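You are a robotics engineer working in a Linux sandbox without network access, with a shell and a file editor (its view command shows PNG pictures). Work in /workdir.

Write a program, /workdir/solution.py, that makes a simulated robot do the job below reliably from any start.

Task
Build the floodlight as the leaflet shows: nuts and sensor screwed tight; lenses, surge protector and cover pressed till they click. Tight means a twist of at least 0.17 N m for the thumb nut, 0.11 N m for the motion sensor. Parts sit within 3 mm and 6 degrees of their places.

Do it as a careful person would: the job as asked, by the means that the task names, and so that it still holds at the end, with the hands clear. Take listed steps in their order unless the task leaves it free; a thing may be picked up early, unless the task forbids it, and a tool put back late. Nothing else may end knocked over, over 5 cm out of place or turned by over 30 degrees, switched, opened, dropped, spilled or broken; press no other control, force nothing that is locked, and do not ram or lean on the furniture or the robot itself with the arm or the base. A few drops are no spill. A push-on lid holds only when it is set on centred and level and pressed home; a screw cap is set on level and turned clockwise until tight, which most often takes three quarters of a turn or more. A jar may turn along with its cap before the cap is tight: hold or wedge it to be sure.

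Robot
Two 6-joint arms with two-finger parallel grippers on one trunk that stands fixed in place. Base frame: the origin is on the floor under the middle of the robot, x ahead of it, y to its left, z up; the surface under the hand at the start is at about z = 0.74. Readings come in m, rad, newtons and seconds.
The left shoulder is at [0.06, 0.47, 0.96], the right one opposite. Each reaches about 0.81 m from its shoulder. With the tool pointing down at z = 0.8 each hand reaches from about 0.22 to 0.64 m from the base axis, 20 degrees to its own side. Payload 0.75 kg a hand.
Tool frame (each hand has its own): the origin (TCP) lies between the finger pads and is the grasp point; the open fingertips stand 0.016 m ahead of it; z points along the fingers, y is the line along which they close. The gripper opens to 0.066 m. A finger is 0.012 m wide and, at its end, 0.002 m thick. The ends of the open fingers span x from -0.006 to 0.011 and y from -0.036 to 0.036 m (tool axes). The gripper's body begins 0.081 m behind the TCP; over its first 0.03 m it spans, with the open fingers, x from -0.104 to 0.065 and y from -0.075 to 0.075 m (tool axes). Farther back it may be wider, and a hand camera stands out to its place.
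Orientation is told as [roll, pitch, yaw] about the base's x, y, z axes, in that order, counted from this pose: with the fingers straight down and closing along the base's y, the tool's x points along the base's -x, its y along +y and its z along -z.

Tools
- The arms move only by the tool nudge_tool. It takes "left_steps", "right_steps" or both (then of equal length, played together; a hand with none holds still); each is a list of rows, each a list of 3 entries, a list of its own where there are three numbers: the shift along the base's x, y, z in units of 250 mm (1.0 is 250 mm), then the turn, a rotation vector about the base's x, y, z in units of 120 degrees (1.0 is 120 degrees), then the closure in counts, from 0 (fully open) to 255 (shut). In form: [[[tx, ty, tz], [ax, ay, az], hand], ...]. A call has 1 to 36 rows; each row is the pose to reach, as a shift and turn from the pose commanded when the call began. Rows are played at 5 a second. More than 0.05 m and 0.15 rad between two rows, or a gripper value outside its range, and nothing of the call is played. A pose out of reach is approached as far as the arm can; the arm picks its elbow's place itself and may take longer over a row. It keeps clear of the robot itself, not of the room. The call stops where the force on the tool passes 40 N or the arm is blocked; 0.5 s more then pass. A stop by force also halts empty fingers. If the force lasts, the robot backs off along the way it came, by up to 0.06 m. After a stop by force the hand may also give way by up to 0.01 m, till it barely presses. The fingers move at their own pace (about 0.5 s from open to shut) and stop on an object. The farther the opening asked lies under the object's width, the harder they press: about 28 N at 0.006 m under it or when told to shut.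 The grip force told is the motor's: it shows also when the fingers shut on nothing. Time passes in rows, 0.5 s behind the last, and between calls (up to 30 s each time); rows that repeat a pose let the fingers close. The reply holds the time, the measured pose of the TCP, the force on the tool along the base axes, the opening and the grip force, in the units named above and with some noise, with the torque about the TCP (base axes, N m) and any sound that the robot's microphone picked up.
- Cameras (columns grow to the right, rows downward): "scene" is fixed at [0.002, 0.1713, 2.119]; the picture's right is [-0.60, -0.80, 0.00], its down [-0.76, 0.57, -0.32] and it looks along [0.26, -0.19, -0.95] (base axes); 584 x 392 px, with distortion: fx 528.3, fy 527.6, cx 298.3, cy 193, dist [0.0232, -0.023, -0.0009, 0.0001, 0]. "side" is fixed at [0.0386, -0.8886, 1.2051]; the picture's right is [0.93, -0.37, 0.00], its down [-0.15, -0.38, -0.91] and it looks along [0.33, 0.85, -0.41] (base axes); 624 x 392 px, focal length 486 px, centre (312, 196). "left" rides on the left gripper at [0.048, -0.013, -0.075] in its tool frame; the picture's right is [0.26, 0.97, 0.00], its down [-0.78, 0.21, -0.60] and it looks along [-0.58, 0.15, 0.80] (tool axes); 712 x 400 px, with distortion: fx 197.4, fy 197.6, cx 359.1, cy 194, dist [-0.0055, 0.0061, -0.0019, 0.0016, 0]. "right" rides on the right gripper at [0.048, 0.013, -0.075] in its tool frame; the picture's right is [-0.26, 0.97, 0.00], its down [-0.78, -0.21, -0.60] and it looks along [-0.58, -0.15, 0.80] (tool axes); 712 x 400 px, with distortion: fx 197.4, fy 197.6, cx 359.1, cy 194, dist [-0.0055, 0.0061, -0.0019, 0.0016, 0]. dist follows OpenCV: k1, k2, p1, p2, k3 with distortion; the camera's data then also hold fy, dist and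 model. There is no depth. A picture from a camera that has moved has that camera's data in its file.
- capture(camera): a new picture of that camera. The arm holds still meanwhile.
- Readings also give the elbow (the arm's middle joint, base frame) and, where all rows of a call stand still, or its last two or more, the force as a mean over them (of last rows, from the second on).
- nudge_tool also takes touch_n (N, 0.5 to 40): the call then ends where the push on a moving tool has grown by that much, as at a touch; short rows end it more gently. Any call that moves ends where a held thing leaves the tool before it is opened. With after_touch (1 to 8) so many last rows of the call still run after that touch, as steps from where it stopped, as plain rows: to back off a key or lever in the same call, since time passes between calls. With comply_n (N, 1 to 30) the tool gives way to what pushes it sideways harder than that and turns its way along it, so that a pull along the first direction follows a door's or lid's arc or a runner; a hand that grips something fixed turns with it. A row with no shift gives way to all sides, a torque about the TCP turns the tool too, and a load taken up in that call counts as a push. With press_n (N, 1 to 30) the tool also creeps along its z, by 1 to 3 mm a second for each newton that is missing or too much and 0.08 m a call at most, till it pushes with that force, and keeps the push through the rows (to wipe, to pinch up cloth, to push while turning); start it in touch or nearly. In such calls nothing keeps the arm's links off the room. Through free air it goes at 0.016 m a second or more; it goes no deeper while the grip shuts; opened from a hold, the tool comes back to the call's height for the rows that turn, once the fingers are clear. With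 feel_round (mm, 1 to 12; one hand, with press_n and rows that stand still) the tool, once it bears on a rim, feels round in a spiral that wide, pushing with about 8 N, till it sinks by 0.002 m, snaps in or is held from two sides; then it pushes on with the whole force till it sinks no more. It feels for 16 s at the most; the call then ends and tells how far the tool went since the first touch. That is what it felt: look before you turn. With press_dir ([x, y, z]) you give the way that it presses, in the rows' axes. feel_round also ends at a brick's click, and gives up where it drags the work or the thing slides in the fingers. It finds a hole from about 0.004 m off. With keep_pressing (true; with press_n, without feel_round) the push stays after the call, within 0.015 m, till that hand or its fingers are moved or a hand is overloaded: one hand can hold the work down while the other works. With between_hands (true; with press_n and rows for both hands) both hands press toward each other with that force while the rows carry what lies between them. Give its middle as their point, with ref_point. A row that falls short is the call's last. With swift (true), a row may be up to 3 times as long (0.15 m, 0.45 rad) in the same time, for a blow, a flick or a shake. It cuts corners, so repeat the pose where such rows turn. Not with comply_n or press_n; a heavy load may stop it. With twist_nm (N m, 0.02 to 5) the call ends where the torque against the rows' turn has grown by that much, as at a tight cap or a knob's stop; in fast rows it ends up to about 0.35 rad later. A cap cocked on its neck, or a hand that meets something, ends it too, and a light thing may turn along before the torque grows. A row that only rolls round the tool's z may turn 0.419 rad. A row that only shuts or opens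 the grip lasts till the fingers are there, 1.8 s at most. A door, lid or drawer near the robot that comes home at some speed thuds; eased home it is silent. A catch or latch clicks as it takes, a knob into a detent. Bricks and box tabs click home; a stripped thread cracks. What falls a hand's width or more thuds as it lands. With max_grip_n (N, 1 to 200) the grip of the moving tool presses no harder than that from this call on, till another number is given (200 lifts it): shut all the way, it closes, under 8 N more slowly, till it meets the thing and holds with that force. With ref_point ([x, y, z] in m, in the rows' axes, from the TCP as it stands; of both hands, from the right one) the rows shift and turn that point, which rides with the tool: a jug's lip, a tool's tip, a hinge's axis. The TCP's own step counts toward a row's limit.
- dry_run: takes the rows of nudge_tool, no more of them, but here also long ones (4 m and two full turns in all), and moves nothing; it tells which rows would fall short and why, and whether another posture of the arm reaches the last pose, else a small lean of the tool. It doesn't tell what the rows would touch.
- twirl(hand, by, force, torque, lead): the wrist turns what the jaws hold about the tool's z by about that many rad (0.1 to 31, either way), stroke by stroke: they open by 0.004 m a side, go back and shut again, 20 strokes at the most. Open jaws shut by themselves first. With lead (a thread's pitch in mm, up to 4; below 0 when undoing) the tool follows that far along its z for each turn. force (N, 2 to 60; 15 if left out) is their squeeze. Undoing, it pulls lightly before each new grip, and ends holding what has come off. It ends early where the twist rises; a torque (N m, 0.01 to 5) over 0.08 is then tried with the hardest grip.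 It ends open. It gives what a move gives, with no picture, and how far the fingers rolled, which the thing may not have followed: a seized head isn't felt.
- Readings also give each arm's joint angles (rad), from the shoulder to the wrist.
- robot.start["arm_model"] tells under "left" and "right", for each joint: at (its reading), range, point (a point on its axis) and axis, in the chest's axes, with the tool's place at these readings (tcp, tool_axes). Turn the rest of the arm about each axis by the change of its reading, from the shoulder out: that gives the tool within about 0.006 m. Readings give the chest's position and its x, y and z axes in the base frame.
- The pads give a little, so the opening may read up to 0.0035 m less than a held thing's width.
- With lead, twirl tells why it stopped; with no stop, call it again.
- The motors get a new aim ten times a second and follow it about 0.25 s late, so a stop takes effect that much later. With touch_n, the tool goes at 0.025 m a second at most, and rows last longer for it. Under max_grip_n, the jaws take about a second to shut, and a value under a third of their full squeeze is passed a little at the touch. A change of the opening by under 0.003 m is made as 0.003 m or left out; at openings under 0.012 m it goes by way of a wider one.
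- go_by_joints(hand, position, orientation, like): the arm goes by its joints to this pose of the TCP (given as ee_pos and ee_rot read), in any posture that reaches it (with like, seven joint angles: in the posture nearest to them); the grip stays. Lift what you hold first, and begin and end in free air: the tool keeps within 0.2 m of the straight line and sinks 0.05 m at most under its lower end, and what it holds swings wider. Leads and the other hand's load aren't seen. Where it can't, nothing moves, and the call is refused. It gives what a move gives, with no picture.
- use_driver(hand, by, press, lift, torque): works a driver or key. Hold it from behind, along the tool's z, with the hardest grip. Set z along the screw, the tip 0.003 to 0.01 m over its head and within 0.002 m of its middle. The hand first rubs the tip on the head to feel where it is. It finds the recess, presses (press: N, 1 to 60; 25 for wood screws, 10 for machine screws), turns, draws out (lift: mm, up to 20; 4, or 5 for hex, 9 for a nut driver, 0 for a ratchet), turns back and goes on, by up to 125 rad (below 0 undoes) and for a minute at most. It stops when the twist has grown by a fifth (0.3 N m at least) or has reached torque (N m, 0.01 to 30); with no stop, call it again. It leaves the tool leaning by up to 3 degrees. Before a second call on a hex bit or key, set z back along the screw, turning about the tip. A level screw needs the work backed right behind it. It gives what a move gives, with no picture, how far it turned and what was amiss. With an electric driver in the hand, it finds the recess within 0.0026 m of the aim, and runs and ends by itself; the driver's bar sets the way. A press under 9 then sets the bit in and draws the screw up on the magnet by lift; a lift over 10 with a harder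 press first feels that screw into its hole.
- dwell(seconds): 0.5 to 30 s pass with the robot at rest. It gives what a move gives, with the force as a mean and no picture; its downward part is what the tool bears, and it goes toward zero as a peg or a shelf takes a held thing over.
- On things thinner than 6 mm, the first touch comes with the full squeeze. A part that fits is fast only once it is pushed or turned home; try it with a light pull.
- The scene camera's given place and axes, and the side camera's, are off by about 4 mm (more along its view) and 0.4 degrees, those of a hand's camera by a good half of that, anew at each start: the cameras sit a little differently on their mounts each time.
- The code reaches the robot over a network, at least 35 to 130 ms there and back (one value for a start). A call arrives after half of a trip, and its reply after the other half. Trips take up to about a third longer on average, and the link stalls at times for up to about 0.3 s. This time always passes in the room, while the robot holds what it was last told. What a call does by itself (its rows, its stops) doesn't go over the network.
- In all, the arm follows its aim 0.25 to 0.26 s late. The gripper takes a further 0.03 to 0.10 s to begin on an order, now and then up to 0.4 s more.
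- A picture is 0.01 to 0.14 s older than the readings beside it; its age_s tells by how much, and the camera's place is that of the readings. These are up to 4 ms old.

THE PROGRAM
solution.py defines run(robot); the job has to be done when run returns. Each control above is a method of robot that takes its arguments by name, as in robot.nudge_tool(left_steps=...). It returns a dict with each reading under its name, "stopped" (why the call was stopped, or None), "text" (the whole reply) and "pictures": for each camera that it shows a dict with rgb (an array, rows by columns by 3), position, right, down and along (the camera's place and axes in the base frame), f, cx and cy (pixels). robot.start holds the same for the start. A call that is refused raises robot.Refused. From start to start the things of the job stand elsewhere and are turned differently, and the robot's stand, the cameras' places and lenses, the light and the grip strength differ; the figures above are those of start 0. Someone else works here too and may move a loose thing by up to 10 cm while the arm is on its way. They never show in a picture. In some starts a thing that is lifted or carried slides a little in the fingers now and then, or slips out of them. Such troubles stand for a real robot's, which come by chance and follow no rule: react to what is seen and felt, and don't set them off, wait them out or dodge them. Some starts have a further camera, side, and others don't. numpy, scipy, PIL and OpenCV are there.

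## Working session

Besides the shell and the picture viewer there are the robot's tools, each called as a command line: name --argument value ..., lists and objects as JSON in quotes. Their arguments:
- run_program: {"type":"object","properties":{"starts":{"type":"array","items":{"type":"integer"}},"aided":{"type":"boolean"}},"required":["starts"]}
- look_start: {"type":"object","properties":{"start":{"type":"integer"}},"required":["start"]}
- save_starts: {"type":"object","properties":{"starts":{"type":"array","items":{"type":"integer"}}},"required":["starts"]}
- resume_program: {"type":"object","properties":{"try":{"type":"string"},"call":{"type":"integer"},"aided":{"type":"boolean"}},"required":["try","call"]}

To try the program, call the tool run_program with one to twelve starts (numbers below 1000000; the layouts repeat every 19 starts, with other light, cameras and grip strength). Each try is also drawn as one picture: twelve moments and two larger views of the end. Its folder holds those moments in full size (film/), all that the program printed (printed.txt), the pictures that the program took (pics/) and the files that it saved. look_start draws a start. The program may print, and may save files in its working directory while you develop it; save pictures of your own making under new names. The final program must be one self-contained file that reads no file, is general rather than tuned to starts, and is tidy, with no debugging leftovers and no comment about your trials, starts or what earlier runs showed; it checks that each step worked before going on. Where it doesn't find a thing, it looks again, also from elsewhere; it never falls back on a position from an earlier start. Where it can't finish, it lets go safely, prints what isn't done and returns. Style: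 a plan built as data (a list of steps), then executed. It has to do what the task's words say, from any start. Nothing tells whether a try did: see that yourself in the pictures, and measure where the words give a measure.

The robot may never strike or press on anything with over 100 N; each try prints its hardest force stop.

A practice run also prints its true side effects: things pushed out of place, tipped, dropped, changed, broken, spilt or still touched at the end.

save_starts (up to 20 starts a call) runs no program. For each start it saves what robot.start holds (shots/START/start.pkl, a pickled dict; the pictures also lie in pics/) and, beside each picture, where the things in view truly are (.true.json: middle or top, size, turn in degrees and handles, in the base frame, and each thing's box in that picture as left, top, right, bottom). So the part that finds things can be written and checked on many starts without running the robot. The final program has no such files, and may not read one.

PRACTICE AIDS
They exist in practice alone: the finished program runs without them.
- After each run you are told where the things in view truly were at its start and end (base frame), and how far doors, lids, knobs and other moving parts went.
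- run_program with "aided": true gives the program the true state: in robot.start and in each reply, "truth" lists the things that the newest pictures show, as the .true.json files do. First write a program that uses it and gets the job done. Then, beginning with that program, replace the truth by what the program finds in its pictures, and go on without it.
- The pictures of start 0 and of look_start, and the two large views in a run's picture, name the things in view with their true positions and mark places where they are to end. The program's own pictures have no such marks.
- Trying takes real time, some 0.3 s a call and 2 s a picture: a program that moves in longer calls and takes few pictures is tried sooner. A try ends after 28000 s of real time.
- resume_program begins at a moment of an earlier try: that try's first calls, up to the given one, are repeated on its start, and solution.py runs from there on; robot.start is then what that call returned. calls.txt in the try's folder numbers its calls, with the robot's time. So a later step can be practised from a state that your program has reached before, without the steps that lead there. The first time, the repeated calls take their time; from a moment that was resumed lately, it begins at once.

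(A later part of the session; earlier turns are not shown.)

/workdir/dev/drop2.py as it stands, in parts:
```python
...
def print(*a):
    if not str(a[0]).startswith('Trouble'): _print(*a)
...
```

run_program --starts '[307,308,309,310,311,312,313,314,315,316,317,318]' --aided false

```text
start 307: the program ran to its end; ended at 1016 s after 694 calls; force stops 0; side effects: none; picture: runs/043_start307/film.png
truly, at the start (base frame, m): diode board middle [0.392, 0.252, 0.757], turned 0.0 degrees; lens plate middle [0.392, 0.328, 0.759], turned 0.0 degrees; lamp driver middle [0.423, -0.269, 0.751], turned -42.0 degrees; thumb nut middle [0.254, 0.113, 0.746], turned -46.0 degrees; thumb nut middle [0.237, 0.004, 0.746], turned 136.0 degrees; frosted lens middle [0.309, 0.085, 0.749], turned 141.0 degrees; frosted lens middle [0.29, 0.024, 0.749], turned -33.0 degrees; frosted lens middle [0.244, -0.069, 0.749], turned -103.0 degrees; frosted lens middle [0.303, -0.239, 0.749], turned 100.0 degrees; frosted lens middle [0.313, -0.427, 0.749], turned -40.0 degrees; surge protector middle [0.298, -0.366, 0.752], turned 135.0 degrees; gear cover middle [0.602, -0.333, 0.755], turned 70.0 degrees; motion sensor middle [0.619, -0.183, 0.755], turned 61.0 degrees; floodlight body middle [0.422, -0.001, 0.766], turned -90.0 degrees
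truly, at the end (base frame, m): diode board middle [0.385, -0.011, 0.774], turned -91.0 degrees; lens plate middle [0.385, -0.012, 0.779], turned -91.0 degrees; lamp driver middle [0.46, 0.056, 0.774], turned 89.0 degrees; thumb nut middle [0.385, 0.077, 0.788], turned -81.0 degrees; thumb nut middle [0.383, -0.099, 0.788], turned -7.0 degrees; frosted lens middle [0.386, 0.048, 0.785], turned 110.0 degrees; frosted lens middle [0.385, 0.018, 0.785], turned -48.0 degrees; frosted lens middle [0.385, -0.012, 0.785], turned -28.0 degrees; frosted lens middle [0.384, -0.042, 0.785], turned 145.0 degrees; frosted lens middle [0.384, -0.072, 0.785], turned 34.0 degrees; surge protector middle [0.459, -0.006, 0.775], turned -91.0 degrees; gear cover middle [0.46, 0.037, 0.778], turned 89.0 degrees; motion sensor middle [0.458, -0.084, 0.786], turned 79.0 degrees; open polybag middle [0.413, 0.96, 0.779]
The floodlight is built.

start 308: the program ran to its end; ended at 1304 s after 839 calls; force stops 0; side effects: none; picture: runs/043_start308/film.png
truly, at the start (base frame, m): diode board middle [0.392, 0.352, 0.757], turned 0.0 degrees; lens plate middle [0.389, 0.415, 0.759], turned 0.0 degrees; lamp driver middle [0.34, -0.334, 0.751], turned 167.0 degrees; thumb nut middle [0.268, 0.205, 0.746], turned -18.0 degrees; thumb nut middle [0.463, 0.297, 0.746], turned 33.0 degrees; frosted lens middle [0.565, 0.114, 0.749], turned 130.0 degrees; frosted lens middle [0.285, -0.033, 0.749], turned 59.0 degrees; frosted lens middle [0.272, -0.375, 0.749], turned 100.0 degrees; frosted lens middle [0.277, 0.104, 0.749], turned 61.0 degrees; frosted lens middle [0.226, 0.111, 0.749], turned -19.0 degrees; surge protector middle [0.228, -0.029, 0.752],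 turned -15.0 degrees; gear cover middle [0.43, -0.177, 0.755], turned -87.0 degrees; motion sensor middle [0.414, -0.323, 0.755], turned -106.0 degrees; floodlight body middle [0.422, 0.099, 0.766], turned -90.0 degrees; leaflet middle [0.735, 0.144, 0.873], turned -87.0 degrees
truly, at the end (base frame, m): diode board middle [0.386, 0.089, 0.774], turned -91.0 degrees; lens plate middle [0.386, 0.089, 0.779], turned -91.0 degrees; lamp driver middle [0.461, 0.156, 0.774], turned -91.0 degrees; thumb nut middle [0.384, 0.001, 0.788], turned -81.0 degrees; thumb nut middle [0.387, 0.177, 0.788], turned -100.0 degrees; frosted lens middle [0.387, 0.149, 0.785], turned 70.0 degrees; frosted lens middle [0.386, 0.059, 0.785], turned 58.0 degrees; frosted lens middle [0.385, 0.029, 0.785], turned -142.0 degrees; frosted lens middle [0.386, 0.089, 0.785], turned 29.0 degrees; frosted lens middle [0.387, 0.119, 0.785], turned 85.0 degrees; surge protector middle [0.461, 0.094, 0.775], turned -1.0 degrees; gear cover middle [0.461, 0.137, 0.778], turned -91.0 degrees; motion sensor middle [0.459, 0.016, 0.786], turned -62.0 degrees
Trouble: the thumb nut sits askew in the fingers
Trouble: the thumb nut sits askew in the fingers
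The floodlight is built.

start 309: the program ran to its end; ended at 1117 s after 747 calls; force stops 0; side effects: none; picture: runs/043_start309/film.png
truly, at the start (base frame, m): diode board middle [0.392, 0.302, 0.757], turned 0.0 degrees; lens plate middle [0.392, 0.378, 0.759], turned 0.0 degrees; lamp driver middle [0.433, -0.215, 0.751], turned 5.0 degrees; thumb nut middle [0.254, 0.284, 0.746], turned -168.0 degrees; thumb nut middle [0.297, -0.192, 0.746], turned 12.0 degrees; frosted lens middle [0.292, -0.012, 0.749], turned 48.0 degrees; frosted lens middle [0.348, -0.231, 0.749], turned -67.0 degrees; frosted lens middle [0.241, -0.092, 0.749], turned 168.0 degrees; frosted lens middle [0.519, -0.25, 0.749], turned -64.0 degrees; frosted lens middle [0.419, -0.13, 0.749], turned 0.0 degrees; surge protector middle [0.506, -0.307, 0.752], turned 105.0 degrees; gear cover middle [0.392, -0.346, 0.755], turned -77.0 degrees; motion sensor middle [0.262, -0.329, 0.755], turned -133.0 degrees; floodlight body middle [0.422, 0.049, 0.766], turned -90.0 degrees; leaflet middle [0.689, 0.148, 0.873], turned -102.0 degrees
truly, at the end (base frame, m): diode board middle [0.384, 0.04, 0.774], turned -90.0 degrees; lens plate middle [0.383, 0.04, 0.779], turned -90.0 degrees; lamp driver middle [0.459, 0.108, 0.774], turned 90.0 degrees; thumb nut middle [0.384, 0.128, 0.788], turned 98.0 degrees; thumb nut middle [0.383, -0.048, 0.788], turned -35.0 degrees; frosted lens middle [0.383, 0.1, 0.785], turned 18.0 degrees; frosted lens middle [0.383, 0.01, 0.785], turned -22.0 degrees; frosted lens middle [0.383, 0.07, 0.785], turned -132.0 degrees; frosted lens middle [0.383, -0.02, 0.785], turned -4.0 degrees; frosted lens middle [0.383,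 0.04, 0.785], turned 45.0 degrees; surge protector middle [0.459, 0.045, 0.775], turned 90.0 degrees; gear cover middle [0.459, 0.088, 0.778], turned -90.0 degrees; motion sensor middle [0.458, -0.033, 0.786], turned -57.0 degrees
The floodlight is built.

start 310: the program ran to its end; ended at 974 s after 660 calls; force stops 0; side effects: none; picture: runs/043_start310/film.png
truly, at the start (base frame, m): diode board middle [0.342, 0.152, 0.757], turned 0.0 degrees; lens plate middle [0.342, 0.228, 0.759], turned 0.0 degrees; lamp driver middle [0.379, -0.382, 0.751], turned 125.0 degrees; thumb nut middle [0.248, -0.259, 0.746], turned -7.0 degrees; thumb nut middle [0.227, -0.049, 0.746], turned 172.0 degrees; frosted lens middle [0.516, -0.166, 0.749], turned 149.0 degrees; frosted lens middle [0.447, 0.094, 0.749], turned 156.0 degrees; frosted lens middle [0.209, -0.311, 0.749], turned 98.0 degrees; frosted lens middle [0.205, -0.252, 0.749], turned -175.0 degrees; frosted lens middle [0.485, -0.216, 0.749], turned -97.0 degrees; surge protector middle [0.311, -0.289, 0.752], turned 40.0 degrees; gear cover middle [0.533, -0.348, 0.755], turned -121.0 degrees; motion sensor middle [0.231, -0.43, 0.755], turned 132.0 degrees; floodlight body middle [0.372, -0.101, 0.766], turned -90.0 degrees; leaflet middle [0.666, -0.054, 0.873], turned -88.0 degrees
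truly, at the end (base frame, m): diode board middle [0.335, -0.11, 0.774], turned -90.0 degrees; lens plate middle [0.335, -0.112, 0.779], turned -90.0 degrees; lamp driver middle [0.409, -0.042, 0.774], turned -90.0 degrees; thumb nut middle [0.335, -0.199, 0.788], turned 43.0 degrees; thumb nut middle [0.334, -0.023, 0.788], turned 32.0 degrees; frosted lens middle [0.335, -0.082, 0.785], turned 180.0 degrees; frosted lens middle [0.335, -0.052, 0.785], turned 113.0 degrees; frosted lens middle [0.335, -0.172, 0.785], turned 173.0 degrees; frosted lens middle [0.335, -0.142, 0.785], turned -84.0 degrees; frosted lens middle [0.335, -0.112, 0.785], turned -37.0 degrees; surge protector middle [0.409, -0.105, 0.775], turned 91.0 degrees; gear cover middle [0.409, -0.062, 0.778], turned -90.0 degrees; motion sensor middle [0.41, -0.183, 0.786], turned 169.0 degrees
Trouble: the lens hasn't clicked home
The floodlight is built.

start 311: the program ran to its end; ended at 958 s after 640 calls; force stops 0; side effects: none; picture: runs/043_start311/film.png
truly, at the start (base frame, m): diode board middle [0.392, 0.252, 0.757], turned 0.0 degrees; lens plate middle [0.39, 0.315, 0.759], turned 3.0 degrees; lamp driver middle [0.397, -0.234, 0.751], turned -64.0 degrees; thumb nut middle [0.279, 0.127, 0.746], turned 25.0 degrees; thumb nut middle [0.254, -0.07, 0.746], turned -15.0 degrees; frosted lens middle [0.273, -0.2, 0.749], turned 50.0 degrees; frosted lens middle [0.519, -0.224, 0.749], turned 79.0 degrees; frosted lens middle [0.263, -0.371, 0.749], turned -162.0 degrees; frosted lens middle [0.244, -0.145, 0.749], turned 88.0 degrees; frosted lens middle [0.244, 0.059, 0.749], turned 62.0 degrees; surge protector middle [0.4, -0.394, 0.752],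 turned 6.0 degrees; gear cover middle [0.495, -0.327, 0.755], turned -75.0 degrees; motion sensor middle [0.467, -0.223, 0.755], turned -23.0 degrees; floodlight body middle [0.422, -0.001, 0.766], turned -90.0 degrees
truly, at the end (base frame, m): diode board middle [0.381, -0.011, 0.774], turned -91.0 degrees; lens plate middle [0.382, -0.013, 0.779], turned -91.0 degrees; lamp driver middle [0.458, 0.055, 0.774], turned -91.0 degrees; thumb nut middle [0.383, 0.076, 0.788], turned 18.0 degrees; thumb nut middle [0.38, -0.1, 0.788], turned -140.0 degrees; frosted lens middle [0.382, -0.013, 0.785], turned 79.0 degrees; frosted lens middle [0.381, -0.043, 0.785], turned 139.0 degrees; frosted lens middle [0.381, -0.073, 0.785], turned -103.0 degrees; frosted lens middle [0.383, 0.017, 0.785], turned 22.0 degrees; frosted lens middle [0.383, 0.047, 0.785], turned 1.0 degrees; surge protector middle [0.457, -0.007, 0.775], turned 89.0 degrees; gear cover middle [0.458, 0.035, 0.778], turned -91.0 degrees; motion sensor middle [0.455, -0.085, 0.786], turned -9.0 degrees; open polybag middle [0.413, 0.96, 0.779]
Trouble: the lens isn't where it was seen
The floodlight is built.

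start 312: the program ran to its end; ended at 1075 s after 722 calls; force stops 0; side effects: none; picture: runs/043_start312/film.png
truly, at the start (base frame, m): diode board middle [0.392, 0.252, 0.757], turned 0.0 degrees; lens plate middle [0.392, 0.328, 0.759], turned 0.0 degrees; lamp driver middle [0.36, -0.233, 0.751], turned 165.0 degrees; thumb nut middle [0.567, 0.104, 0.746], turned -121.0 degrees; thumb nut middle [0.227, 0.09, 0.746], turned 98.0 degrees; frosted lens middle [0.262, 0.197, 0.749], turned 115.0 degrees; frosted lens middle [0.323, 0.194, 0.749], turned -81.0 degrees; frosted lens middle [0.532, -0.006, 0.749], turned -134.0 degrees; frosted lens middle [0.377, -0.455, 0.749], turned -96.0 degrees; frosted lens middle [0.494, -0.207, 0.749], turned -109.0 degrees; surge protector middle [0.241, -0.359, 0.752], turned -65.0 degrees; gear cover middle [0.491, -0.358, 0.755], turned 164.0 degrees; motion sensor middle [0.339, -0.388, 0.755], turned 73.0 degrees; floodlight body middle [0.422, -0.001, 0.766], turned -90.0 degrees; leaflet middle [0.737, -0.024, 0.873], turned -84.0 degrees
truly, at the end (base frame, m): diode board middle [0.383, -0.01, 0.774], turned -90.0 degrees; lens plate middle [0.384, -0.011, 0.779], turned -90.0 degrees; lamp driver middle [0.458, 0.058, 0.774], turned -90.0 degrees; thumb nut middle [0.384, 0.078, 0.788], turned -158.0 degrees; thumb nut middle [0.384, -0.098, 0.788], turned -40.0 degrees; frosted lens middle [0.384, 0.049, 0.785], turned 70.0 degrees; frosted lens middle [0.384, 0.019, 0.785], turned -51.0 degrees; frosted lens middle [0.384, -0.011, 0.785], turned -102.0 degrees; frosted lens middle [0.384, -0.071, 0.785], turned -7.0 degrees; frosted lens middle [0.384, -0.041, 0.785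], turned -49.0 degrees; surge protector middle [0.459, -0.004, 0.775], turned 180.0 degrees; gear cover middle [0.459, 0.038, 0.778], turned -90.0 degrees; motion sensor middle [0.459, -0.082, 0.786], turned 106.0 degrees
The floodlight is built.

start 313: the program ran to its end; ended at 1183 s after 837 calls; force stops 0; side effects: none; picture: runs/043_start313/film.png
truly, at the start (base frame, m): diode board middle [0.392, 0.352, 0.757], turned 0.0 degrees; lens plate middle [0.392, 0.428, 0.759], turned 0.0 degrees; lamp driver middle [0.3, -0.122, 0.751], turned -45.0 degrees; thumb nut middle [0.237, 0.331, 0.746], turned -44.0 degrees; thumb nut middle [0.549, -0.09, 0.746], turned -89.0 degrees; frosted lens middle [0.248, 0.25, 0.749], turned -136.0 degrees; frosted lens middle [0.265, 0.002, 0.749], turned 116.0 degrees; frosted lens middle [0.437, -0.115, 0.749], turned -105.0 degrees; frosted lens middle [0.378, -0.329, 0.749], turned 88.0 degrees; frosted lens middle [0.549, 0.005, 0.749], turned 133.0 degrees; surge protector middle [0.351, -0.21, 0.752], turned 62.0 degrees; gear cover middle [0.459, -0.21, 0.755], turned -136.0 degrees; motion sensor middle [0.278, -0.28, 0.755], turned -145.0 degrees; floodlight body middle [0.422, 0.099, 0.766], turned -90.0 degrees; leaflet middle [0.711, 0.073, 0.873], turned -81.0 degrees
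truly, at the end (base frame, m): diode board middle [0.378, 0.09, 0.774], turned -92.0 degrees; lens plate middle [0.378, 0.09, 0.779], turned -92.0 degrees; lamp driver middle [0.454, 0.156, 0.774], turned -92.0 degrees; thumb nut middle [0.38, 0.179, 0.788], turned 54.0 degrees; thumb nut middle [0.375, 0.003, 0.788], turned -95.0 degrees; frosted lens middle [0.38, 0.15, 0.785], turned 163.0 degrees; frosted lens middle [0.378, 0.09, 0.785], turned 70.0 degrees; frosted lens middle [0.376, 0.06, 0.785], turned -62.0 degrees; frosted lens middle [0.375, 0.03, 0.785], turned 146.0 degrees; frosted lens middle [0.379, 0.12, 0.785], turned 56.0 degrees; surge protector middle [0.453, 0.094, 0.775], turned 88.0 degrees; gear cover middle [0.454, 0.137, 0.778], turned -92.0 degrees; motion sensor middle [0.45, 0.016, 0.786], turned -81.0 degrees
Trouble: the gear cover hasn't clicked home
The floodlight is built.

start 314: the program ran to its end; ended at 988 s after 681 calls; force stops 0; side effects: none; picture: runs/043_start314/film.png
truly, at the start (base frame, m): diode board middle [0.392, 0.152, 0.757], turned 0.0 degrees; lens plate middle [0.392, 0.228, 0.759], turned 0.0 degrees; lamp driver middle [0.387, -0.337, 0.751], turned -96.0 degrees; thumb nut middle [0.49, 0.095, 0.746], turned 151.0 degrees; thumb nut middle [0.244, 0.033, 0.746], turned -37.0 degrees; frosted lens middle [0.542, -0.094, 0.749], turned -22.0 degrees; frosted lens middle [0.233, -0.07, 0.749], turned 133.0 degrees; frosted lens middle [0.257, -0.145, 0.749], turned -25.0 degrees; frosted lens middle [0.504, -0.294, 0.749], turned 20.0 degrees; frosted lens middle [0.229, -0.211, 0.749], turned -152.0 degrees; surge protector middle [0.261, -0.491, 0.752], turned 148.0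 degrees; gear cover middle [0.475, -0.485, 0.755], turned 111.0 degrees; motion sensor middle [0.511, -0.37, 0.755], turned -165.0 degrees; floodlight body middle [0.422, -0.101, 0.766], turned -90.0 degrees; leaflet middle [0.703, -0.132, 0.873], turned -98.0 degrees
truly, at the end (base frame, m): diode board middle [0.376, -0.113, 0.774], turned -91.0 degrees; lens plate middle [0.376, -0.113, 0.779], turned -91.0 degrees; lamp driver middle [0.454, -0.046, 0.774], turned -91.0 degrees; thumb nut middle [0.379, -0.024, 0.788], turned 114.0 degrees; thumb nut middle [0.375, -0.2, 0.788], turned -166.0 degrees; frosted lens middle [0.377, -0.083, 0.785], turned 21.0 degrees; frosted lens middle [0.378, -0.053, 0.785], turned 56.0 degrees; frosted lens middle [0.376, -0.113, 0.785], turned 34.0 degrees; frosted lens middle [0.375, -0.173, 0.785], turned 93.0 degrees; frosted lens middle [0.376, -0.143, 0.785], turned 131.0 degrees; surge protector middle [0.452, -0.108, 0.775], turned 179.0 degrees; gear cover middle [0.453, -0.066, 0.778], turned -92.0 degrees; motion sensor middle [0.45, -0.186, 0.786], turned -117.0 degrees; open polybag middle [0.412, 0.86, 0.779]
The floodlight is built.

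start 315: the program ran to its end; ended at 1103 s after 763 calls; force stops 0; side effects: none; picture: runs/043_start315/film.png
truly, at the start (base frame, m): diode board middle [0.392, 0.352, 0.757], turned 0.0 degrees; lens plate middle [0.392, 0.428, 0.759], turned 0.0 degrees; lamp driver middle [0.412, -0.141, 0.751], turned -142.0 degrees; thumb nut middle [0.271, 0.046, 0.746], turned -122.0 degrees; thumb nut middle [0.283, 0.196, 0.746], turned 54.0 degrees; frosted lens middle [0.336, -0.133, 0.749], turned 12.0 degrees; frosted lens middle [0.251, -0.101, 0.749], turned 152.0 degrees; frosted lens middle [0.567, 0.021, 0.749], turned -70.0 degrees; frosted lens middle [0.232, -0.044, 0.749], turned -82.0 degrees; frosted lens middle [0.302, -0.071, 0.749], turned -170.0 degrees; surge protector middle [0.427, -0.226, 0.752], turned 105.0 degrees; gear cover middle [0.529, -0.261, 0.755], turned 4.0 degrees; motion sensor middle [0.335, -0.361, 0.755], turned -139.0 degrees; floodlight body middle [0.422, 0.099, 0.766], turned -90.0 degrees
truly, at the end (base frame, m): diode board middle [0.387, 0.087, 0.774], turned -90.0 degrees; lens plate middle [0.387, 0.088, 0.779], turned -90.0 degrees; lamp driver middle [0.461, 0.156, 0.774], turned -90.0 degrees; thumb nut middle [0.387, 0.0, 0.788], turned -136.0 degrees; thumb nut middle [0.385, 0.176, 0.788], turned 35.0 degrees; frosted lens middle [0.387, 0.028, 0.785], turned 57.0 degrees; frosted lens middle [0.387, 0.058, 0.785], turned 137.0 degrees; frosted lens middle [0.386, 0.148, 0.785], turned -22.0 degrees; frosted lens middle [0.386, 0.118, 0.785], turned 8.0 degrees; frosted lens middle [0.387, 0.088, 0.785], turned 176.0 degrees; surge protector middle [0.461, 0.095, 0.775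], turned -180.0 degrees; gear cover middle [0.461, 0.137, 0.778], turned 90.0 degrees; motion sensor middle [0.462, 0.017, 0.786], turned -86.0 degrees
Trouble: the lens isn't where it was seen
The floodlight is built.

start 316: the program ran to its end; ended at 959 s after 654 calls; force stops 0; side effects: none; picture: runs/043_start316/film.png
truly, at the start (base frame, m): diode board middle [0.342, 0.202, 0.757], turned 0.0 degrees; lens plate middle [0.34, 0.269, 0.759], turned 4.0 degrees; lamp driver middle [0.534, -0.103, 0.751], turned 7.0 degrees; thumb nut middle [0.248, 0.033, 0.746], turned 36.0 degrees; thumb nut middle [0.209, 0.097, 0.746], turned 82.0 degrees; frosted lens middle [0.228, -0.238, 0.749], turned 132.0 degrees; frosted lens middle [0.53, -0.016, 0.749], turned 154.0 degrees; frosted lens middle [0.262, -0.362, 0.749], turned -145.0 degrees; frosted lens middle [0.443, -0.305, 0.749], turned -38.0 degrees; frosted lens middle [0.283, -0.485, 0.749], turned -138.0 degrees; surge protector middle [0.342, -0.329, 0.752], turned 171.0 degrees; gear cover middle [0.413, -0.419, 0.755], turned 93.0 degrees; motion sensor middle [0.538, -0.281, 0.755], turned -60.0 degrees; floodlight body middle [0.372, -0.051, 0.766], turned -90.0 degrees; leaflet middle [0.697, -0.072, 0.873], turned -91.0 degrees
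truly, at the end (base frame, m): diode board middle [0.334, -0.062, 0.774], turned -91.0 degrees; lens plate middle [0.335, -0.062, 0.779], turned -91.0 degrees; lamp driver middle [0.41, 0.006, 0.774], turned 89.0 degrees; thumb nut middle [0.333, -0.149, 0.788], turned -90.0 degrees; thumb nut middle [0.335, 0.027, 0.788], turned 178.0 degrees; frosted lens middle [0.335, -0.032, 0.785], turned 56.0 degrees; frosted lens middle [0.335, -0.002, 0.785], turned -141.0 degrees; frosted lens middle [0.335, -0.062, 0.785], turned -82.0 degrees; frosted lens middle [0.334, -0.092, 0.785], turned 7.0 degrees; frosted lens middle [0.334, -0.122, 0.785], turned -49.0 degrees; surge protector middle [0.409, -0.056, 0.775], turned -91.0 degrees; gear cover middle [0.41, -0.013, 0.778], turned 90.0 degrees; motion sensor middle [0.408, -0.134, 0.786], turned -72.0 degrees; open polybag middle [0.362, 0.91, 0.779]
Trouble: the lens isn't where it was seen
The floodlight is built.

start 317: the program ran to its end; ended at 1040 s after 694 calls; force stops 0; side effects: none; picture: runs/043_start317/film.png
truly, at the start (base frame, m): diode board middle [0.392, 0.252, 0.757], turned 0.0 degrees; lens plate middle [0.392, 0.328, 0.759], turned 0.0 degrees; lamp driver middle [0.261, -0.177, 0.751], turned 61.0 degrees; thumb nut middle [0.423, 0.195, 0.746], turned 34.0 degrees; thumb nut middle [0.493, -0.211, 0.746], turned -79.0 degrees; frosted lens middle [0.258, -0.041, 0.749], turned 178.0 degrees; frosted lens middle [0.286, 0.005, 0.749], turned 56.0 degrees; frosted lens middle [0.573, 0.02, 0.749], turned 83.0 degrees; frosted lens middle [0.281, -0.282, 0.749], turned -125.0 degrees; frosted lens middle [0.353, -0.223, 0.749], turned -21.0 degrees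; surge protector middle [0.273, -0.428, 0.752], turned -112.0 degrees; gear cover middle [0.475, -0.382, 0.755], turned 30.0 degrees; motion sensor middle [0.513, -0.292, 0.755], turned -170.0 degrees; floodlight body middle [0.422, -0.001, 0.766], turned -90.0 degrees; leaflet middle [0.725, -0.087, 0.873], turned -96.0 degrees
truly, at the end (base frame, m): diode board middle [0.381, -0.009, 0.774], turned -91.0 degrees; lens plate middle [0.381, -0.009, 0.779], turned -91.0 degrees; lamp driver middle [0.457, 0.058, 0.774], turned 89.0 degrees; thumb nut middle [0.382, 0.079, 0.788], turned -123.0 degrees; thumb nut middle [0.38, -0.097, 0.788], turned 15.0 degrees; frosted lens middle [0.381, -0.009, 0.785], turned -146.0 degrees; frosted lens middle [0.382, 0.021, 0.785], turned 41.0 degrees; frosted lens middle [0.382, 0.051, 0.785], turned -8.0 degrees; frosted lens middle [0.38, -0.069, 0.785], turned -80.0 degrees; frosted lens middle [0.381, -0.039, 0.785], turned 24.0 degrees; surge protector middle [0.456, -0.004, 0.775], turned -91.0 degrees; gear cover middle [0.457, 0.038, 0.778], turned 90.0 degrees; motion sensor middle [0.455, -0.082, 0.786], turned -135.0 degrees; open polybag middle [0.413, 0.96, 0.779]
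Trouble: the thumb nut isn't where it was seen
The floodlight is built.

start 318: the program ran to its end; ended at 1109 s after 722 calls; force stops 0; side effects: none; picture: runs/043_start318/film.png
truly, at the start (base frame, m): diode board middle [0.392, 0.302, 0.757], turned 0.0 degrees; lens plate middle [0.392, 0.378, 0.759], turned 0.0 degrees; lamp driver middle [0.475, -0.429, 0.751], turned -160.0 degrees; thumb nut middle [0.24, -0.037, 0.746], turned 91.0 degrees; thumb nut middle [0.447, -0.213, 0.746], turned 147.0 degrees; frosted lens middle [0.379, -0.27, 0.749], turned -162.0 degrees; frosted lens middle [0.25, 0.217, 0.749], turned 24.0 degrees; frosted lens middle [0.551, -0.028, 0.749], turned -178.0 degrees; frosted lens middle [0.315, -0.257, 0.749], turned 74.0 degrees; frosted lens middle [0.303, -0.069, 0.749], turned 96.0 degrees; surge protector middle [0.296, -0.204, 0.752], turned 76.0 degrees; gear cover middle [0.377, -0.374, 0.755], turned -92.0 degrees; motion sensor middle [0.614, -0.207, 0.755], turned 170.0 degrees; floodlight body middle [0.422, 0.049, 0.766], turned -90.0 degrees; leaflet middle [0.7, 0.107, 0.873], turned -90.0 degrees
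truly, at the end (base frame, m): diode board middle [0.381, 0.04, 0.774], turned -91.0 degrees; lens plate middle [0.381, 0.04, 0.779], turned -91.0 degrees; lamp driver middle [0.457, 0.106, 0.774], turned -91.0 degrees; thumb nut middle [0.383, 0.128, 0.788], turned 133.0 degrees; thumb nut middle [0.38, -0.048, 0.788], turned 147.0 degrees; frosted lens middle [0.38, -0.02, 0.785], turned -103.0 degrees; frosted lens middle [0.382, 0.1, 0.785], turned -38.0 degrees; frosted lens middle [0.381, 0.07, 0.785], turned -150.0 degrees; frosted lens middle [0.381, 0.01, 0.785], turned 119.0 degrees; frosted lens middle [0.381, 0.04, 0.785], turned 80.0 degrees; surge protector middle [0.457, 0.044, 0.775], turned -1.0 degrees; gear cover middle [0.457, 0.087, 0.778], turned -91.0 degrees; motion sensor middle [0.455, -0.034, 0.786], turned -176.0 degrees
Trouble: the thumb nut isn't where it was seen
The floodlight is built.
```

View /workdir/runs/043_start308/film.png

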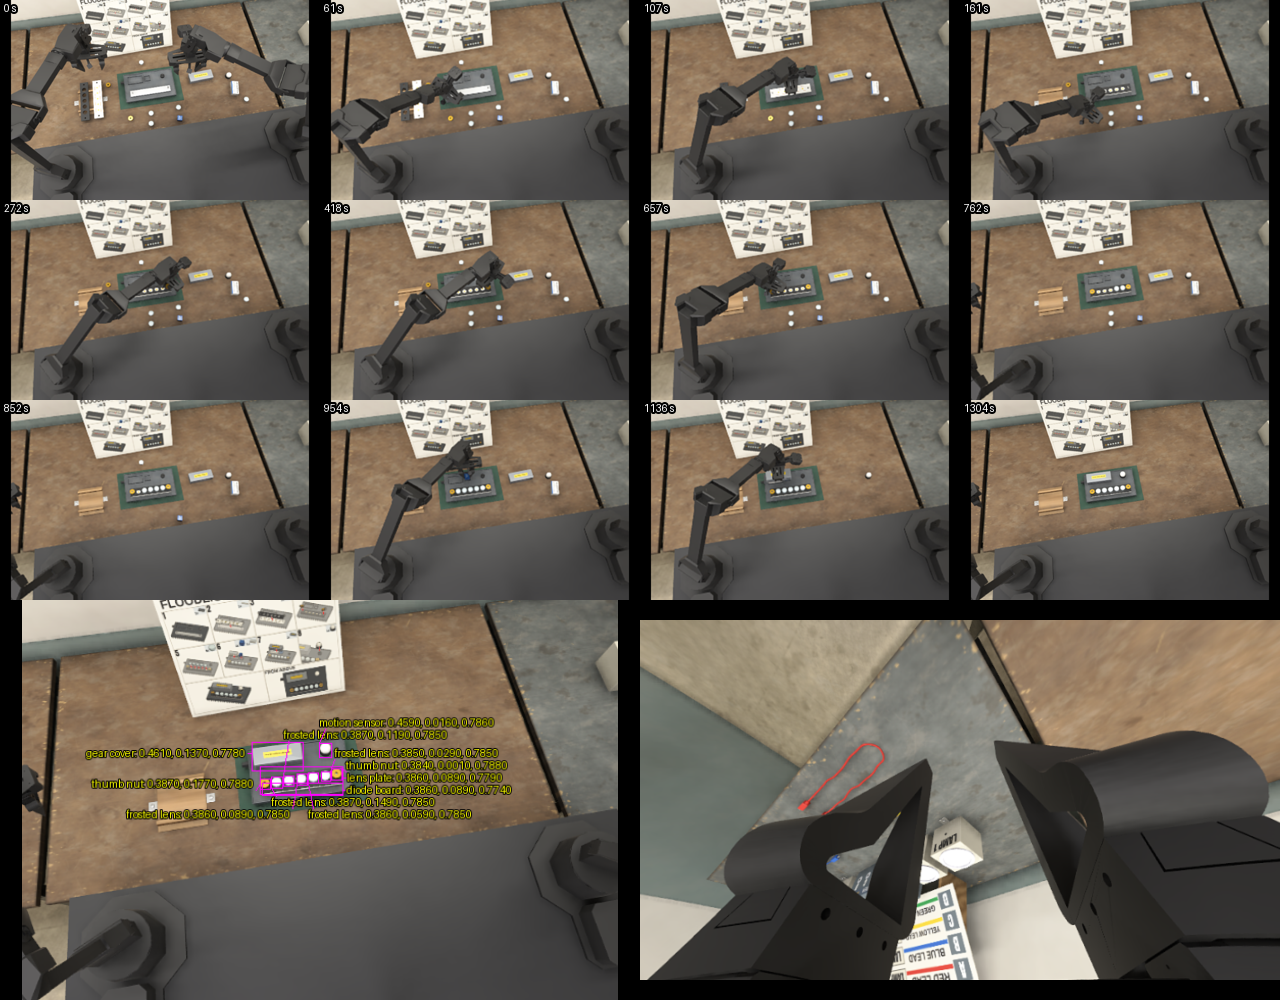

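```bash
cd /workdir && ls runs/043_start308 runs/043_start308/film && ls runs/043_start308/pics | wc -l && ls start0 start0/pics && head -c 1500 runs/043_start308/calls.txt
```

```text
runs/043_start308:
calls.txt
film
film.png
pics
printed.txt
solution.py

runs/043_start308/film:
00_0s.png
01_61s.png
02_107s.png
03_161s.png
04_272s.png
05_418s.png
06_657s.png
07_762s.png
08_852s.png
09_954s.png
10_1136s.png
11_1304s.png
252
start0:
pics

start0/pics:
000_left.json
000_left.png
000_right.json
000_right.png
000_scene.json
000_scene.png
000_side.json
000_side.png
1 0.9 s go_by_joints
2 3.3 s nudge_tool
3 4.2 s go_by_joints
4 5.0 s go_by_joints
5 8.4 s nudge_tool
6 9.3 s go_by_joints
7 9.4 s capture
8 21.8 s nudge_tool
9 21.9 s capture
10 25.6 s nudge_tool
11 25.7 s capture
12 29.2 s nudge_tool
13 29.3 s capture
14 34.1 s nudge_tool
15 34.3 s capture
16 38.1 s nudge_tool
17 38.2 s capture
18 43.2 s nudge_tool
19 44.0 s go_by_joints
20 47.3 s nudge_tool
21 47.4 s capture
22 51.1 s nudge_tool
23 51.2 s capture
24 54.7 s nudge_tool
25 54.9 s capture
26 60.8 s nudge_tool
27 60.9 s capture
28 64.8 s nudge_tool
29 64.9 s capture
30 69.1 s nudge_tool
31 70.0 s go_by_joints
32 70.1 s capture
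33 76.4 s nudge_tool
34 76.5 s capture
35 79.0 s nudge_tool
36 79.2 s capture
37 81.0 s nudge_tool
38 81.8 s nudge_tool
39 82.7 s nudge_tool
40 84.1 s nudge_tool
41 88.7 s nudge_tool
42 88.8 s capture
43 92.0 s nudge_tool
44 92.2 s capture
45 94.8 s nudge_tool
46 95.6 s nudge_tool
47 96.5 s nudge_tool
48 97.3 s nudge_tool
49 98.1 s nudge_tool
50 99.2 s nudge_tool
51 100.0 s nudge_tool
52 100.9 s nudge_tool
53 101.7 s nudge_tool
54 102.6 s nudge_tool
55 103.6 s nudge_tool
56 105.0 s nudge_tool
57 106.9 s nudge_tool
58 107.0 s capture
59 113.1 s nudge_tool
60 113.9 s go_by_joints
61 114.0 s capture
62 118.9 s nudge_tool
63 119.0 s capture
64 121.6 s nudge_tool
65 121.8 s capture
66 123.4 s nudge_tool
67 124.2 s nudge_tool
68 125.1 s nudge_tool
69 126.5 s nudge_tool
70 131.7 s nudge_tool
71 131.8 s capture
72 133.9 s nudge_tool
73 134.0 s capture
74 137.0 s n
```

```bash
cd /workdir && python3 - <<'E'
import cv2,glob,numpy as np
T=[]
for s in range(307,319):
    f=sorted(glob.glob(f'runs/043_start{s}/film/11_*.png'))[0]
    im=cv2.imread(f)
    # find the green mat
    b,g,r=[im[...,i].astype(int) for i in range(3)]
    m=((g>r+12)&(g>b+4)&(g<130)).astype(np.uint8)
    n,l,st,c=cv2.connectedComponentsWithStats(cv2.dilate(m,np.ones((9,9))))
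    H,W=im.shape[:2]
    k=1+np.argmax([st[i,4]*(abs(c[i,0]-W/2)<W/4)*(abs(c[i,1]-H/2)<H/4) for i in range(1,n)])
    x,y=st[k,0]+st[k,2]//2,st[k,1]+st[k,3]//2
    cr=im[max(y-55,0):y+55,max(x-80,0):x+80]
    cr=cv2.resize(cr,(400,275),interpolation=cv2.INTER_CUBIC)
    cv2.putText(cr,str(s),(4,20),0,0.7,(0,255,255),2)
    T.append(cr)
cv2.imwrite('v/a.png',np.vstack([np.hstack(T[i:i+4]) for i in (0,4,8)]))
print(im.shape)
E
cat runs/043_start308/printed.txt; ls runs/043_start308/pics | grep png | tr '\n' ' '; cat dev/pic.py
```

```text
(400, 640, 3)
Trouble: the thumb nut sits askew in the fingers
Trouble: the thumb nut sits askew in the fingers
The floodlight is built.
000_left.png 000_right.png 000_scene.png 000_side.png 008_scene.png 011_right.png 013_right.png 016_right.png 018_right.png 021_right.png 026_left.png 029_left.png 031_left.png 034_left.png 036_left.png 040_scene.png 043_left.png 045_left.png 053_left.png 055_left.png 072_left.png 076_scene.png 078_left.png 081_left.png 088_left.png 090_left.png 103_left.png 106_scene.png 108_left.png 111_left.png 122_left.png 124_left.png 138_left.png 154_scene.png 156_left.png 159_left.png 168_left.png 171_left.png 190_left.png 199_left.png 209_left.png 220_left.png 233_left.png 249_left.png 262_left.png 296_left.png 299_scene.png 301_left.png 304_left.png 316_left.png 318_left.png 325_left.png 339_scene.png 341_left.png 343_left.png 350_left.png 352_left.png 370_left.png 382_left.png 390_left.png 398_left.png 407_left.png 416_left.png 423_left.png 445_left.png 448_scene.png 450_right.png 452_right.png 464_right.png 466_right.png 485_scene.png 487_left.png 489_left.png 497_left.png 499_left.png 518_scene.png 520_left.png 522_left.png 533_left.png 535_left.png 553_scene.png 555_left.png 557_left.png 563_left.png 565_left.png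 584_scene.png 586_left.png 588_left.png 600_left.png 602_left.png 623_scene.png 625_left.png 627_left.png 629_left.png 638_left.png 640_left.png 654_left.png 660_left.png 665_left.png 681_scene.png 683_right.png 685_right.png 701_left.png 703_left.png 709_left.png 712_left.png 721_left.png 734_left.png 737_scene.png 739_right.png 741_right.png 760_left.png 762_left.png 770_left.png 772_left.png 791_scene.png 793_right.png 795_right.png 812_left.png 814_left.png 821_left.png 823_left.png 839_left.png 849_left.png 862_left.png 886_left.png """pic.py RUN n n n ... : pictures of these calls with the fits drawn (crop round the fit with c=SIZE)"""
import sys; sys.path.insert(0,'/workdir/dev')
from lib import *
K={k.name.split()[-1]:k for k in(BOARD,PLATE,NUT,LENS,SURGE,DRIVER,COVER,SENSOR)}
opt=dict(a.split('=') for a in sys.argv[1:] if '=' in a); ims=[]
for a in sys.argv[1:]:
    if '=' in a: continue
    if '_' in a: L=pickle.load(open(f'/workdir/runs/{a}/log.pkl','rb')); continue
    n=int(a); c=[l for l in L if l['kind']=='call' and l['n']==n][0]; cam,p=list(c['o']['pictures'].items())[0]; v=View(p)
    F=[l for l in L if l['kind']=='fit' and l['n']==n]; items=[]
    for f in F:
        v.pose=f['cam']
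        if cam!='scene': v.foreground=[(finger_shape(f['opening']),f['tool'])]
        if f['shape']!='body': k,i=f['shape'].split('/'); items.append((K[k].looks[int(i)],f['pose']))
    size=int(opt.get('c',0)); crop=(*v.project(items[-1][1][:3,3]),size,size*.75) if size and items else None
    im=draw(v,[] if 'raw' in opt else items,sc=float(opt.get('s',420/size if size else 1)),crop=crop); cv2.putText(im,a,(4,16),0,.6,(255,0,255),2); ims.append(im)
w=int(opt.get('w',3)); H=max(i.shape[0] for i in ims); W=max(i.shape[1] for i in ims)
out=np.zeros((H*-(-len(ims)//w),W*min(w,len(ims)),3),np.uint8)
for i,im in enumerate(ims): out[i//w*H:i//w*H+im.shape[0],i%w*W:i%w*W+im.shape[1]]=im
cv2.imwrite('/workdir/v/a.png',out)
```

View /workdir/v/a.png

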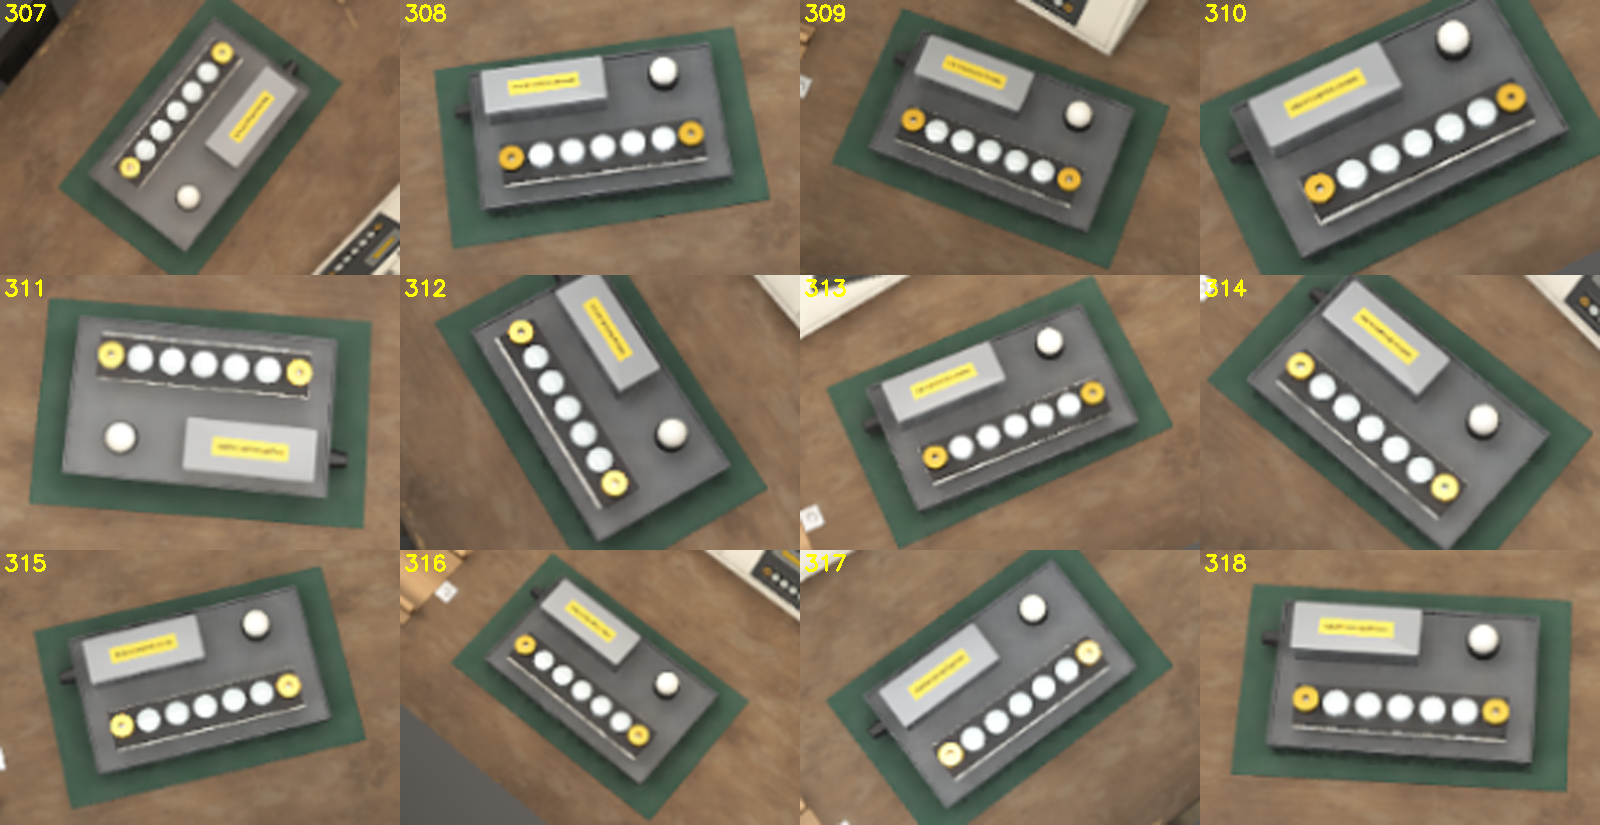

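```bash
cd /workdir && cat > dev/raw.py <<'E'
"""raw.py RUN_startS n n .. : crops of saved pictures (final builds have no log)"""
import sys,cv2,glob,numpy as np
opt=dict(a.split('=') for a in sys.argv[1:] if '=' in a); T=[]
for a in sys.argv[1:]:
    if '=' in a: continue
    if '_' in a: d=a; continue
    f=glob.glob(f'/workdir/runs/{d}/pics/{int(a):03d}_*.png')[0]; im=cv2.imread(f)
    if 'scene' not in f:
        if 'full' not in opt: im=im[100:280,240:480]
        im=cv2.rotate(im,cv2.ROTATE_180)
    w=int(opt.get('s',480)); im=cv2.resize(im,(w,w*3//4),interpolation=cv2.INTER_CUBIC); cv2.putText(im,d[-3:]+':'+a,(4,18),0,.6,(255,0,255),2); T.append(im)
w=int(opt.get('w',3)); T+=[T[0]*0]*(-len(T)%w)
cv2.imwrite('/workdir/v/a.png',np.vstack([np.hstack(T[i:i+w]) for i in range(0,len(T),w)]))
E
python3 dev/raw.py 043_start308 122 124 138 316 318 325 156 341 445
```

```text
(no output)
```

View /workdir/v/a.png

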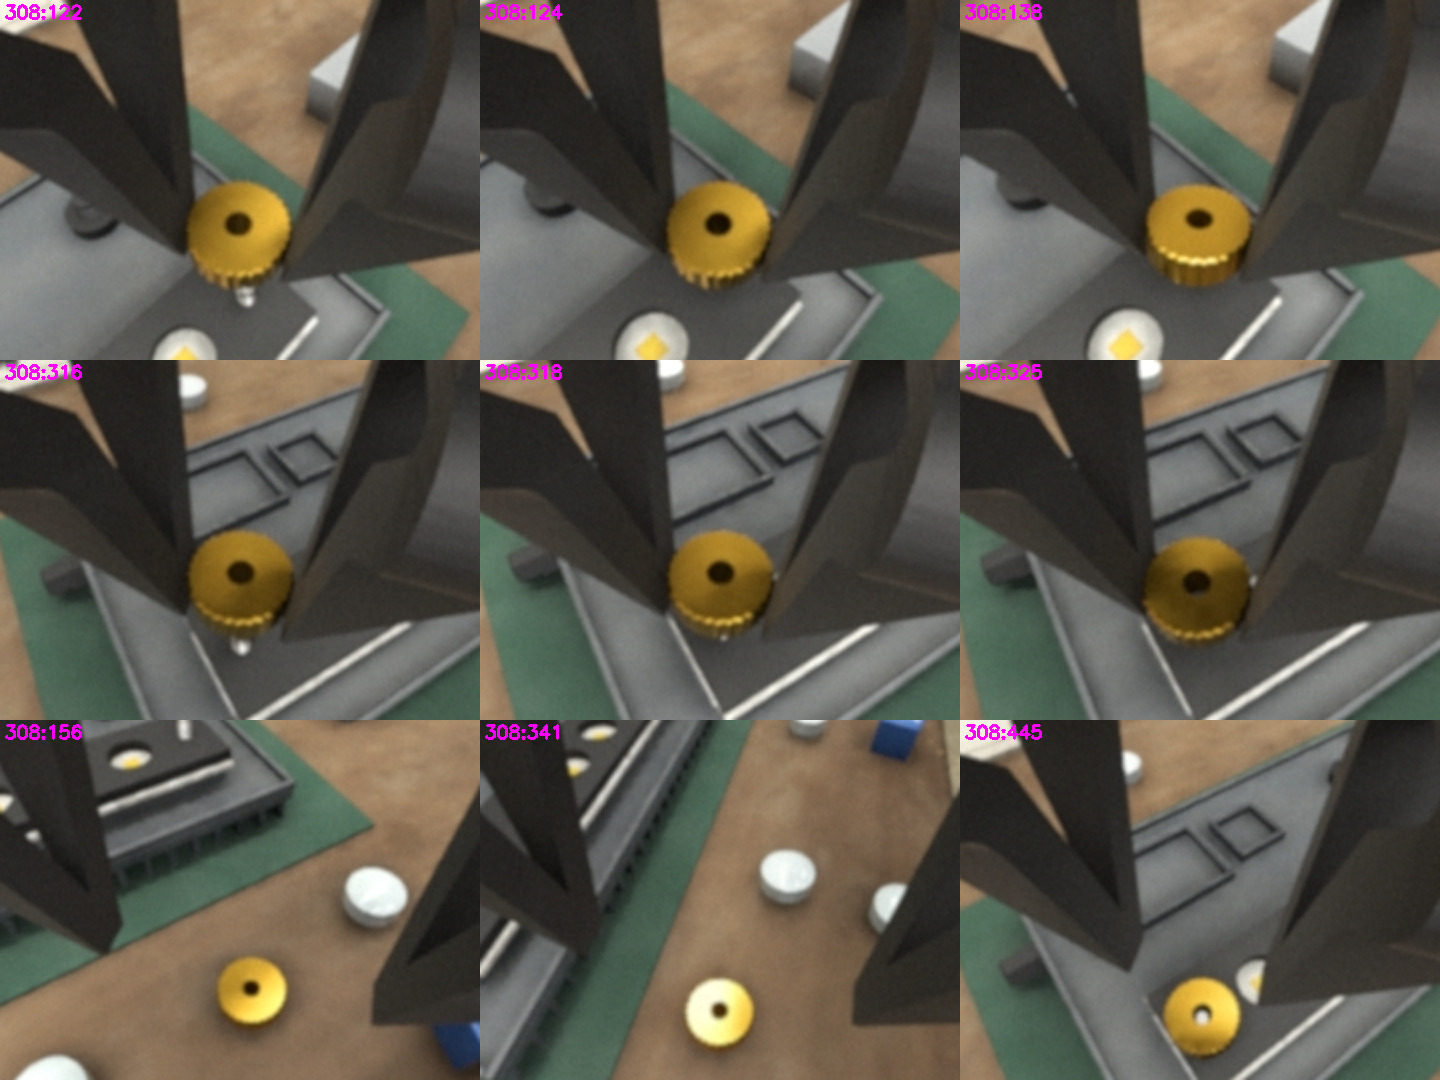

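```bash
cd /workdir && for s in 310 313 311 315 316 317 318; do echo $s; ls runs/043_start$s/pics | grep png | sed 's/.png//; s/_left/l/; s/_right/r/; s/_scene/S/' | tr '\n' ' '; echo; done
```

```text
310
000l 000r 000S 000_side 008S 011r 013r 016r 018r 021r 026l 029l 031l 034l 036l 040S 043l 045l 054l 056l 072l 076S 078l 081l 089l 091l 103l 107S 109r 111r 119r 122r 144r 154r 164r 176r 188r 198r 208r 230r 233S 235r 237r 244r 246r 259r 269r 277r 286r 297r 309r 318r 340r 343S 345r 347r 353r 355r 372S 374r 376r 384r 386r 402S 404r 406r 412r 414r 432S 434r 436r 445r 447r 460S 462l 464l 470l 472l 482l 496l 508l 522S 524l 526l 533l 535l 554S 556r 558r 560r 566r 568r 580S 582r 584r 591r 593r 605r 609S 611r 613r 619r 621r 639S 641r 643r 651r 653r 668r 679r 686r 702r 
313
000l 000r 000S 000_side 008S 011r 013r 016r 018r 021r 026l 029l 031l 034l 036l 040S 043l 045l 060l 062l 071l 080l 100l 104S 106l 109l 117l 119l 139l 142S 145r 147r 172l 174l 180l 183l 199l 212l 227l 241l 253l 270l 282l 310l 313S 315l 317l 327l 329l 345l 354l 363l 374l 384l 391l 399l 422l 425S 427r 429r 441r 443r 460S 462r 464r 471r 473r 488S 490l 492l 498l 500l 519S 521l 523l 544l 546l 552l 554l 571S 573l 575l 581l 583l 596S 598r 600r 602r 620l 622l 628l 630l 648S 650l 652l 664l 666l 676l 680S 682r 684r 706l 708l 717l 719l 739l 755S 757l 759l 767l 769l 791S 793r 795r 812l 814l 826l 828l 841l 848l 864l 883l 
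311
000l 000r 000S 000_side 008S 011r 013r 016r 019r 021r 026l 029l 031l 034l 036l 040S 043l 045l 053l 055l 072l 076S 079l 081l 091l 093l 105l 109S 112r 114r 122r 124r 144r 154r 166r 176r 186r 196r 203r 231r 235S 237l 239l 246l 248l 262l 271l 280l 288l 297l 307l 316l 341l 345S 347r 349r 357r 359r 376S 378r 380r 388r 390r 402S 404r 406r 412r 414r 426S 428r 430r 436S 438r 440r 447r 449r 465S 467l 469l 475l 477l 490S 492r 494r 500r 502r 518S 520r 522r 545l 547l 554l 556l 569l 572S 574r 576r 582r 584r 603S 605r 607r 614r 616r 632r 643r 654r 675r 685r 
315
000l 000r 000S 000_side 008S 011r 013r 016r 018r 021r 026l 029l 031l 034l 036l 040S 043l 045l 053l 055l 066l 070S 072l 075l 082l 084l 092l 101l 111l 126l 129S 131l 134l 146l 148l 163l 175l 184l 194l 203l 211l 225l 248l 251S 253l 255l 261l 264l 273l 286l 301l 310l 320l 332l 341l 351l 384l 388S 390r 392r 399r 401r 415S 417r 419r 432r 434r 452S 454l 456l 465l 467l 482S 484l 486l 495l 497l 510S 512l 514l 520S 522r 524r 549l 551l 558l 560l 574S 576r 578r 580r 597l 599l 605l 607l 618l 635S 637r 639r 655l 657l 664l 666l 674l 677S 679r 681r 699l 701l 708l 710l 725S 727r 729r 747l 749l 756l 758l 770l 785l 795l 810l 
316
000l 000r 000S 000_side 008S 011r 013r 016r 018r 021r 026l 029l 031l 034l 036l 040S 043l 045l 054l 056l 069l 073S 076l 078l 087l 089l 100l 104S 107r 109r 119r 122r 135r 145r 154r 163r 174r 183r 192r 218r 222S 225l 227l 243l 245l 251l 253l 267l 278l 290l 300l 309l 321l 330l 356l 360S 362r 364r 371r 373r 388S 390r 392r 398S 400r 402r 408r 410r 423S 425r 427r 436r 438r 451S 453r 455r 462r 464r 477S 479r 481r 519r 521r 527r 529r 542S 544r 546r 553r 555r 567S 569r 571r 578r 580r 594r 597S 599r 601r 609r 611r 633S 635r 637r 644r 646r 658r 669r 680r 698r 
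317
000l 000r 000S 000_side 008S 011r 013r 016r 018r 021r 026l 029l 031l 034l 036l 040S 043l 045l 053l 055l 069l 073S 075l 078l 086l 088l 107l 111S 113r 116r 122S 124r 127r 135r 137r 157r 168r 181r 190r 198r 208r 220r 257r 260S 262l 265l 271l 273l 287l 298l 307l 315l 324l 331l 339l 360l 364S 366r 368r 376r 378r 391S 393r 395r 403r 405r 419S 421r 423r 431r 433r 450S 452l 454l 460l 462l 482S 484l 486l 505l 507l 513l 515l 527S 529r 531r 533r 539r 541r 553S 555r 557r 575l 578l 588l 590l 600l 608l 611S 613r 615r 633l 635l 642l 644l 664S 666r 668r 674r 676r 695r 706r 716r 737r 
318
000l 000r 000S 000_side 008S 011r 013r 016r 018r 021r 026l 029l 031l 034l 036l 040S 043l 045l 053l 055l 064l 077l 081S 083l 086l 097l 100l 116l 120S 122r 124r 132r 135r 149r 162r 170r 178r 186r 197r 208r 240r 243S 245l 247l 254S 256l 259l 265l 267l 286l 297l 305l 314l 325l 334l 345l 374l 377S 379r 381r 387r 389r 403S 405r 407r 416r 418r 431S 433l 435l 445l 447l 467S 469r 471r 494l 496l 502l 504l 516l 529S 531l 533l 539l 541l 559S 561r 563r 565r 583l 585l 592l 594l 610S 612r 614r 629l 631l 638l 640l 650l 653S 655r 657r 671l 673l 679l 682l 698S 700r 702r 708r 710r 728r 738r 748r 766r 
```

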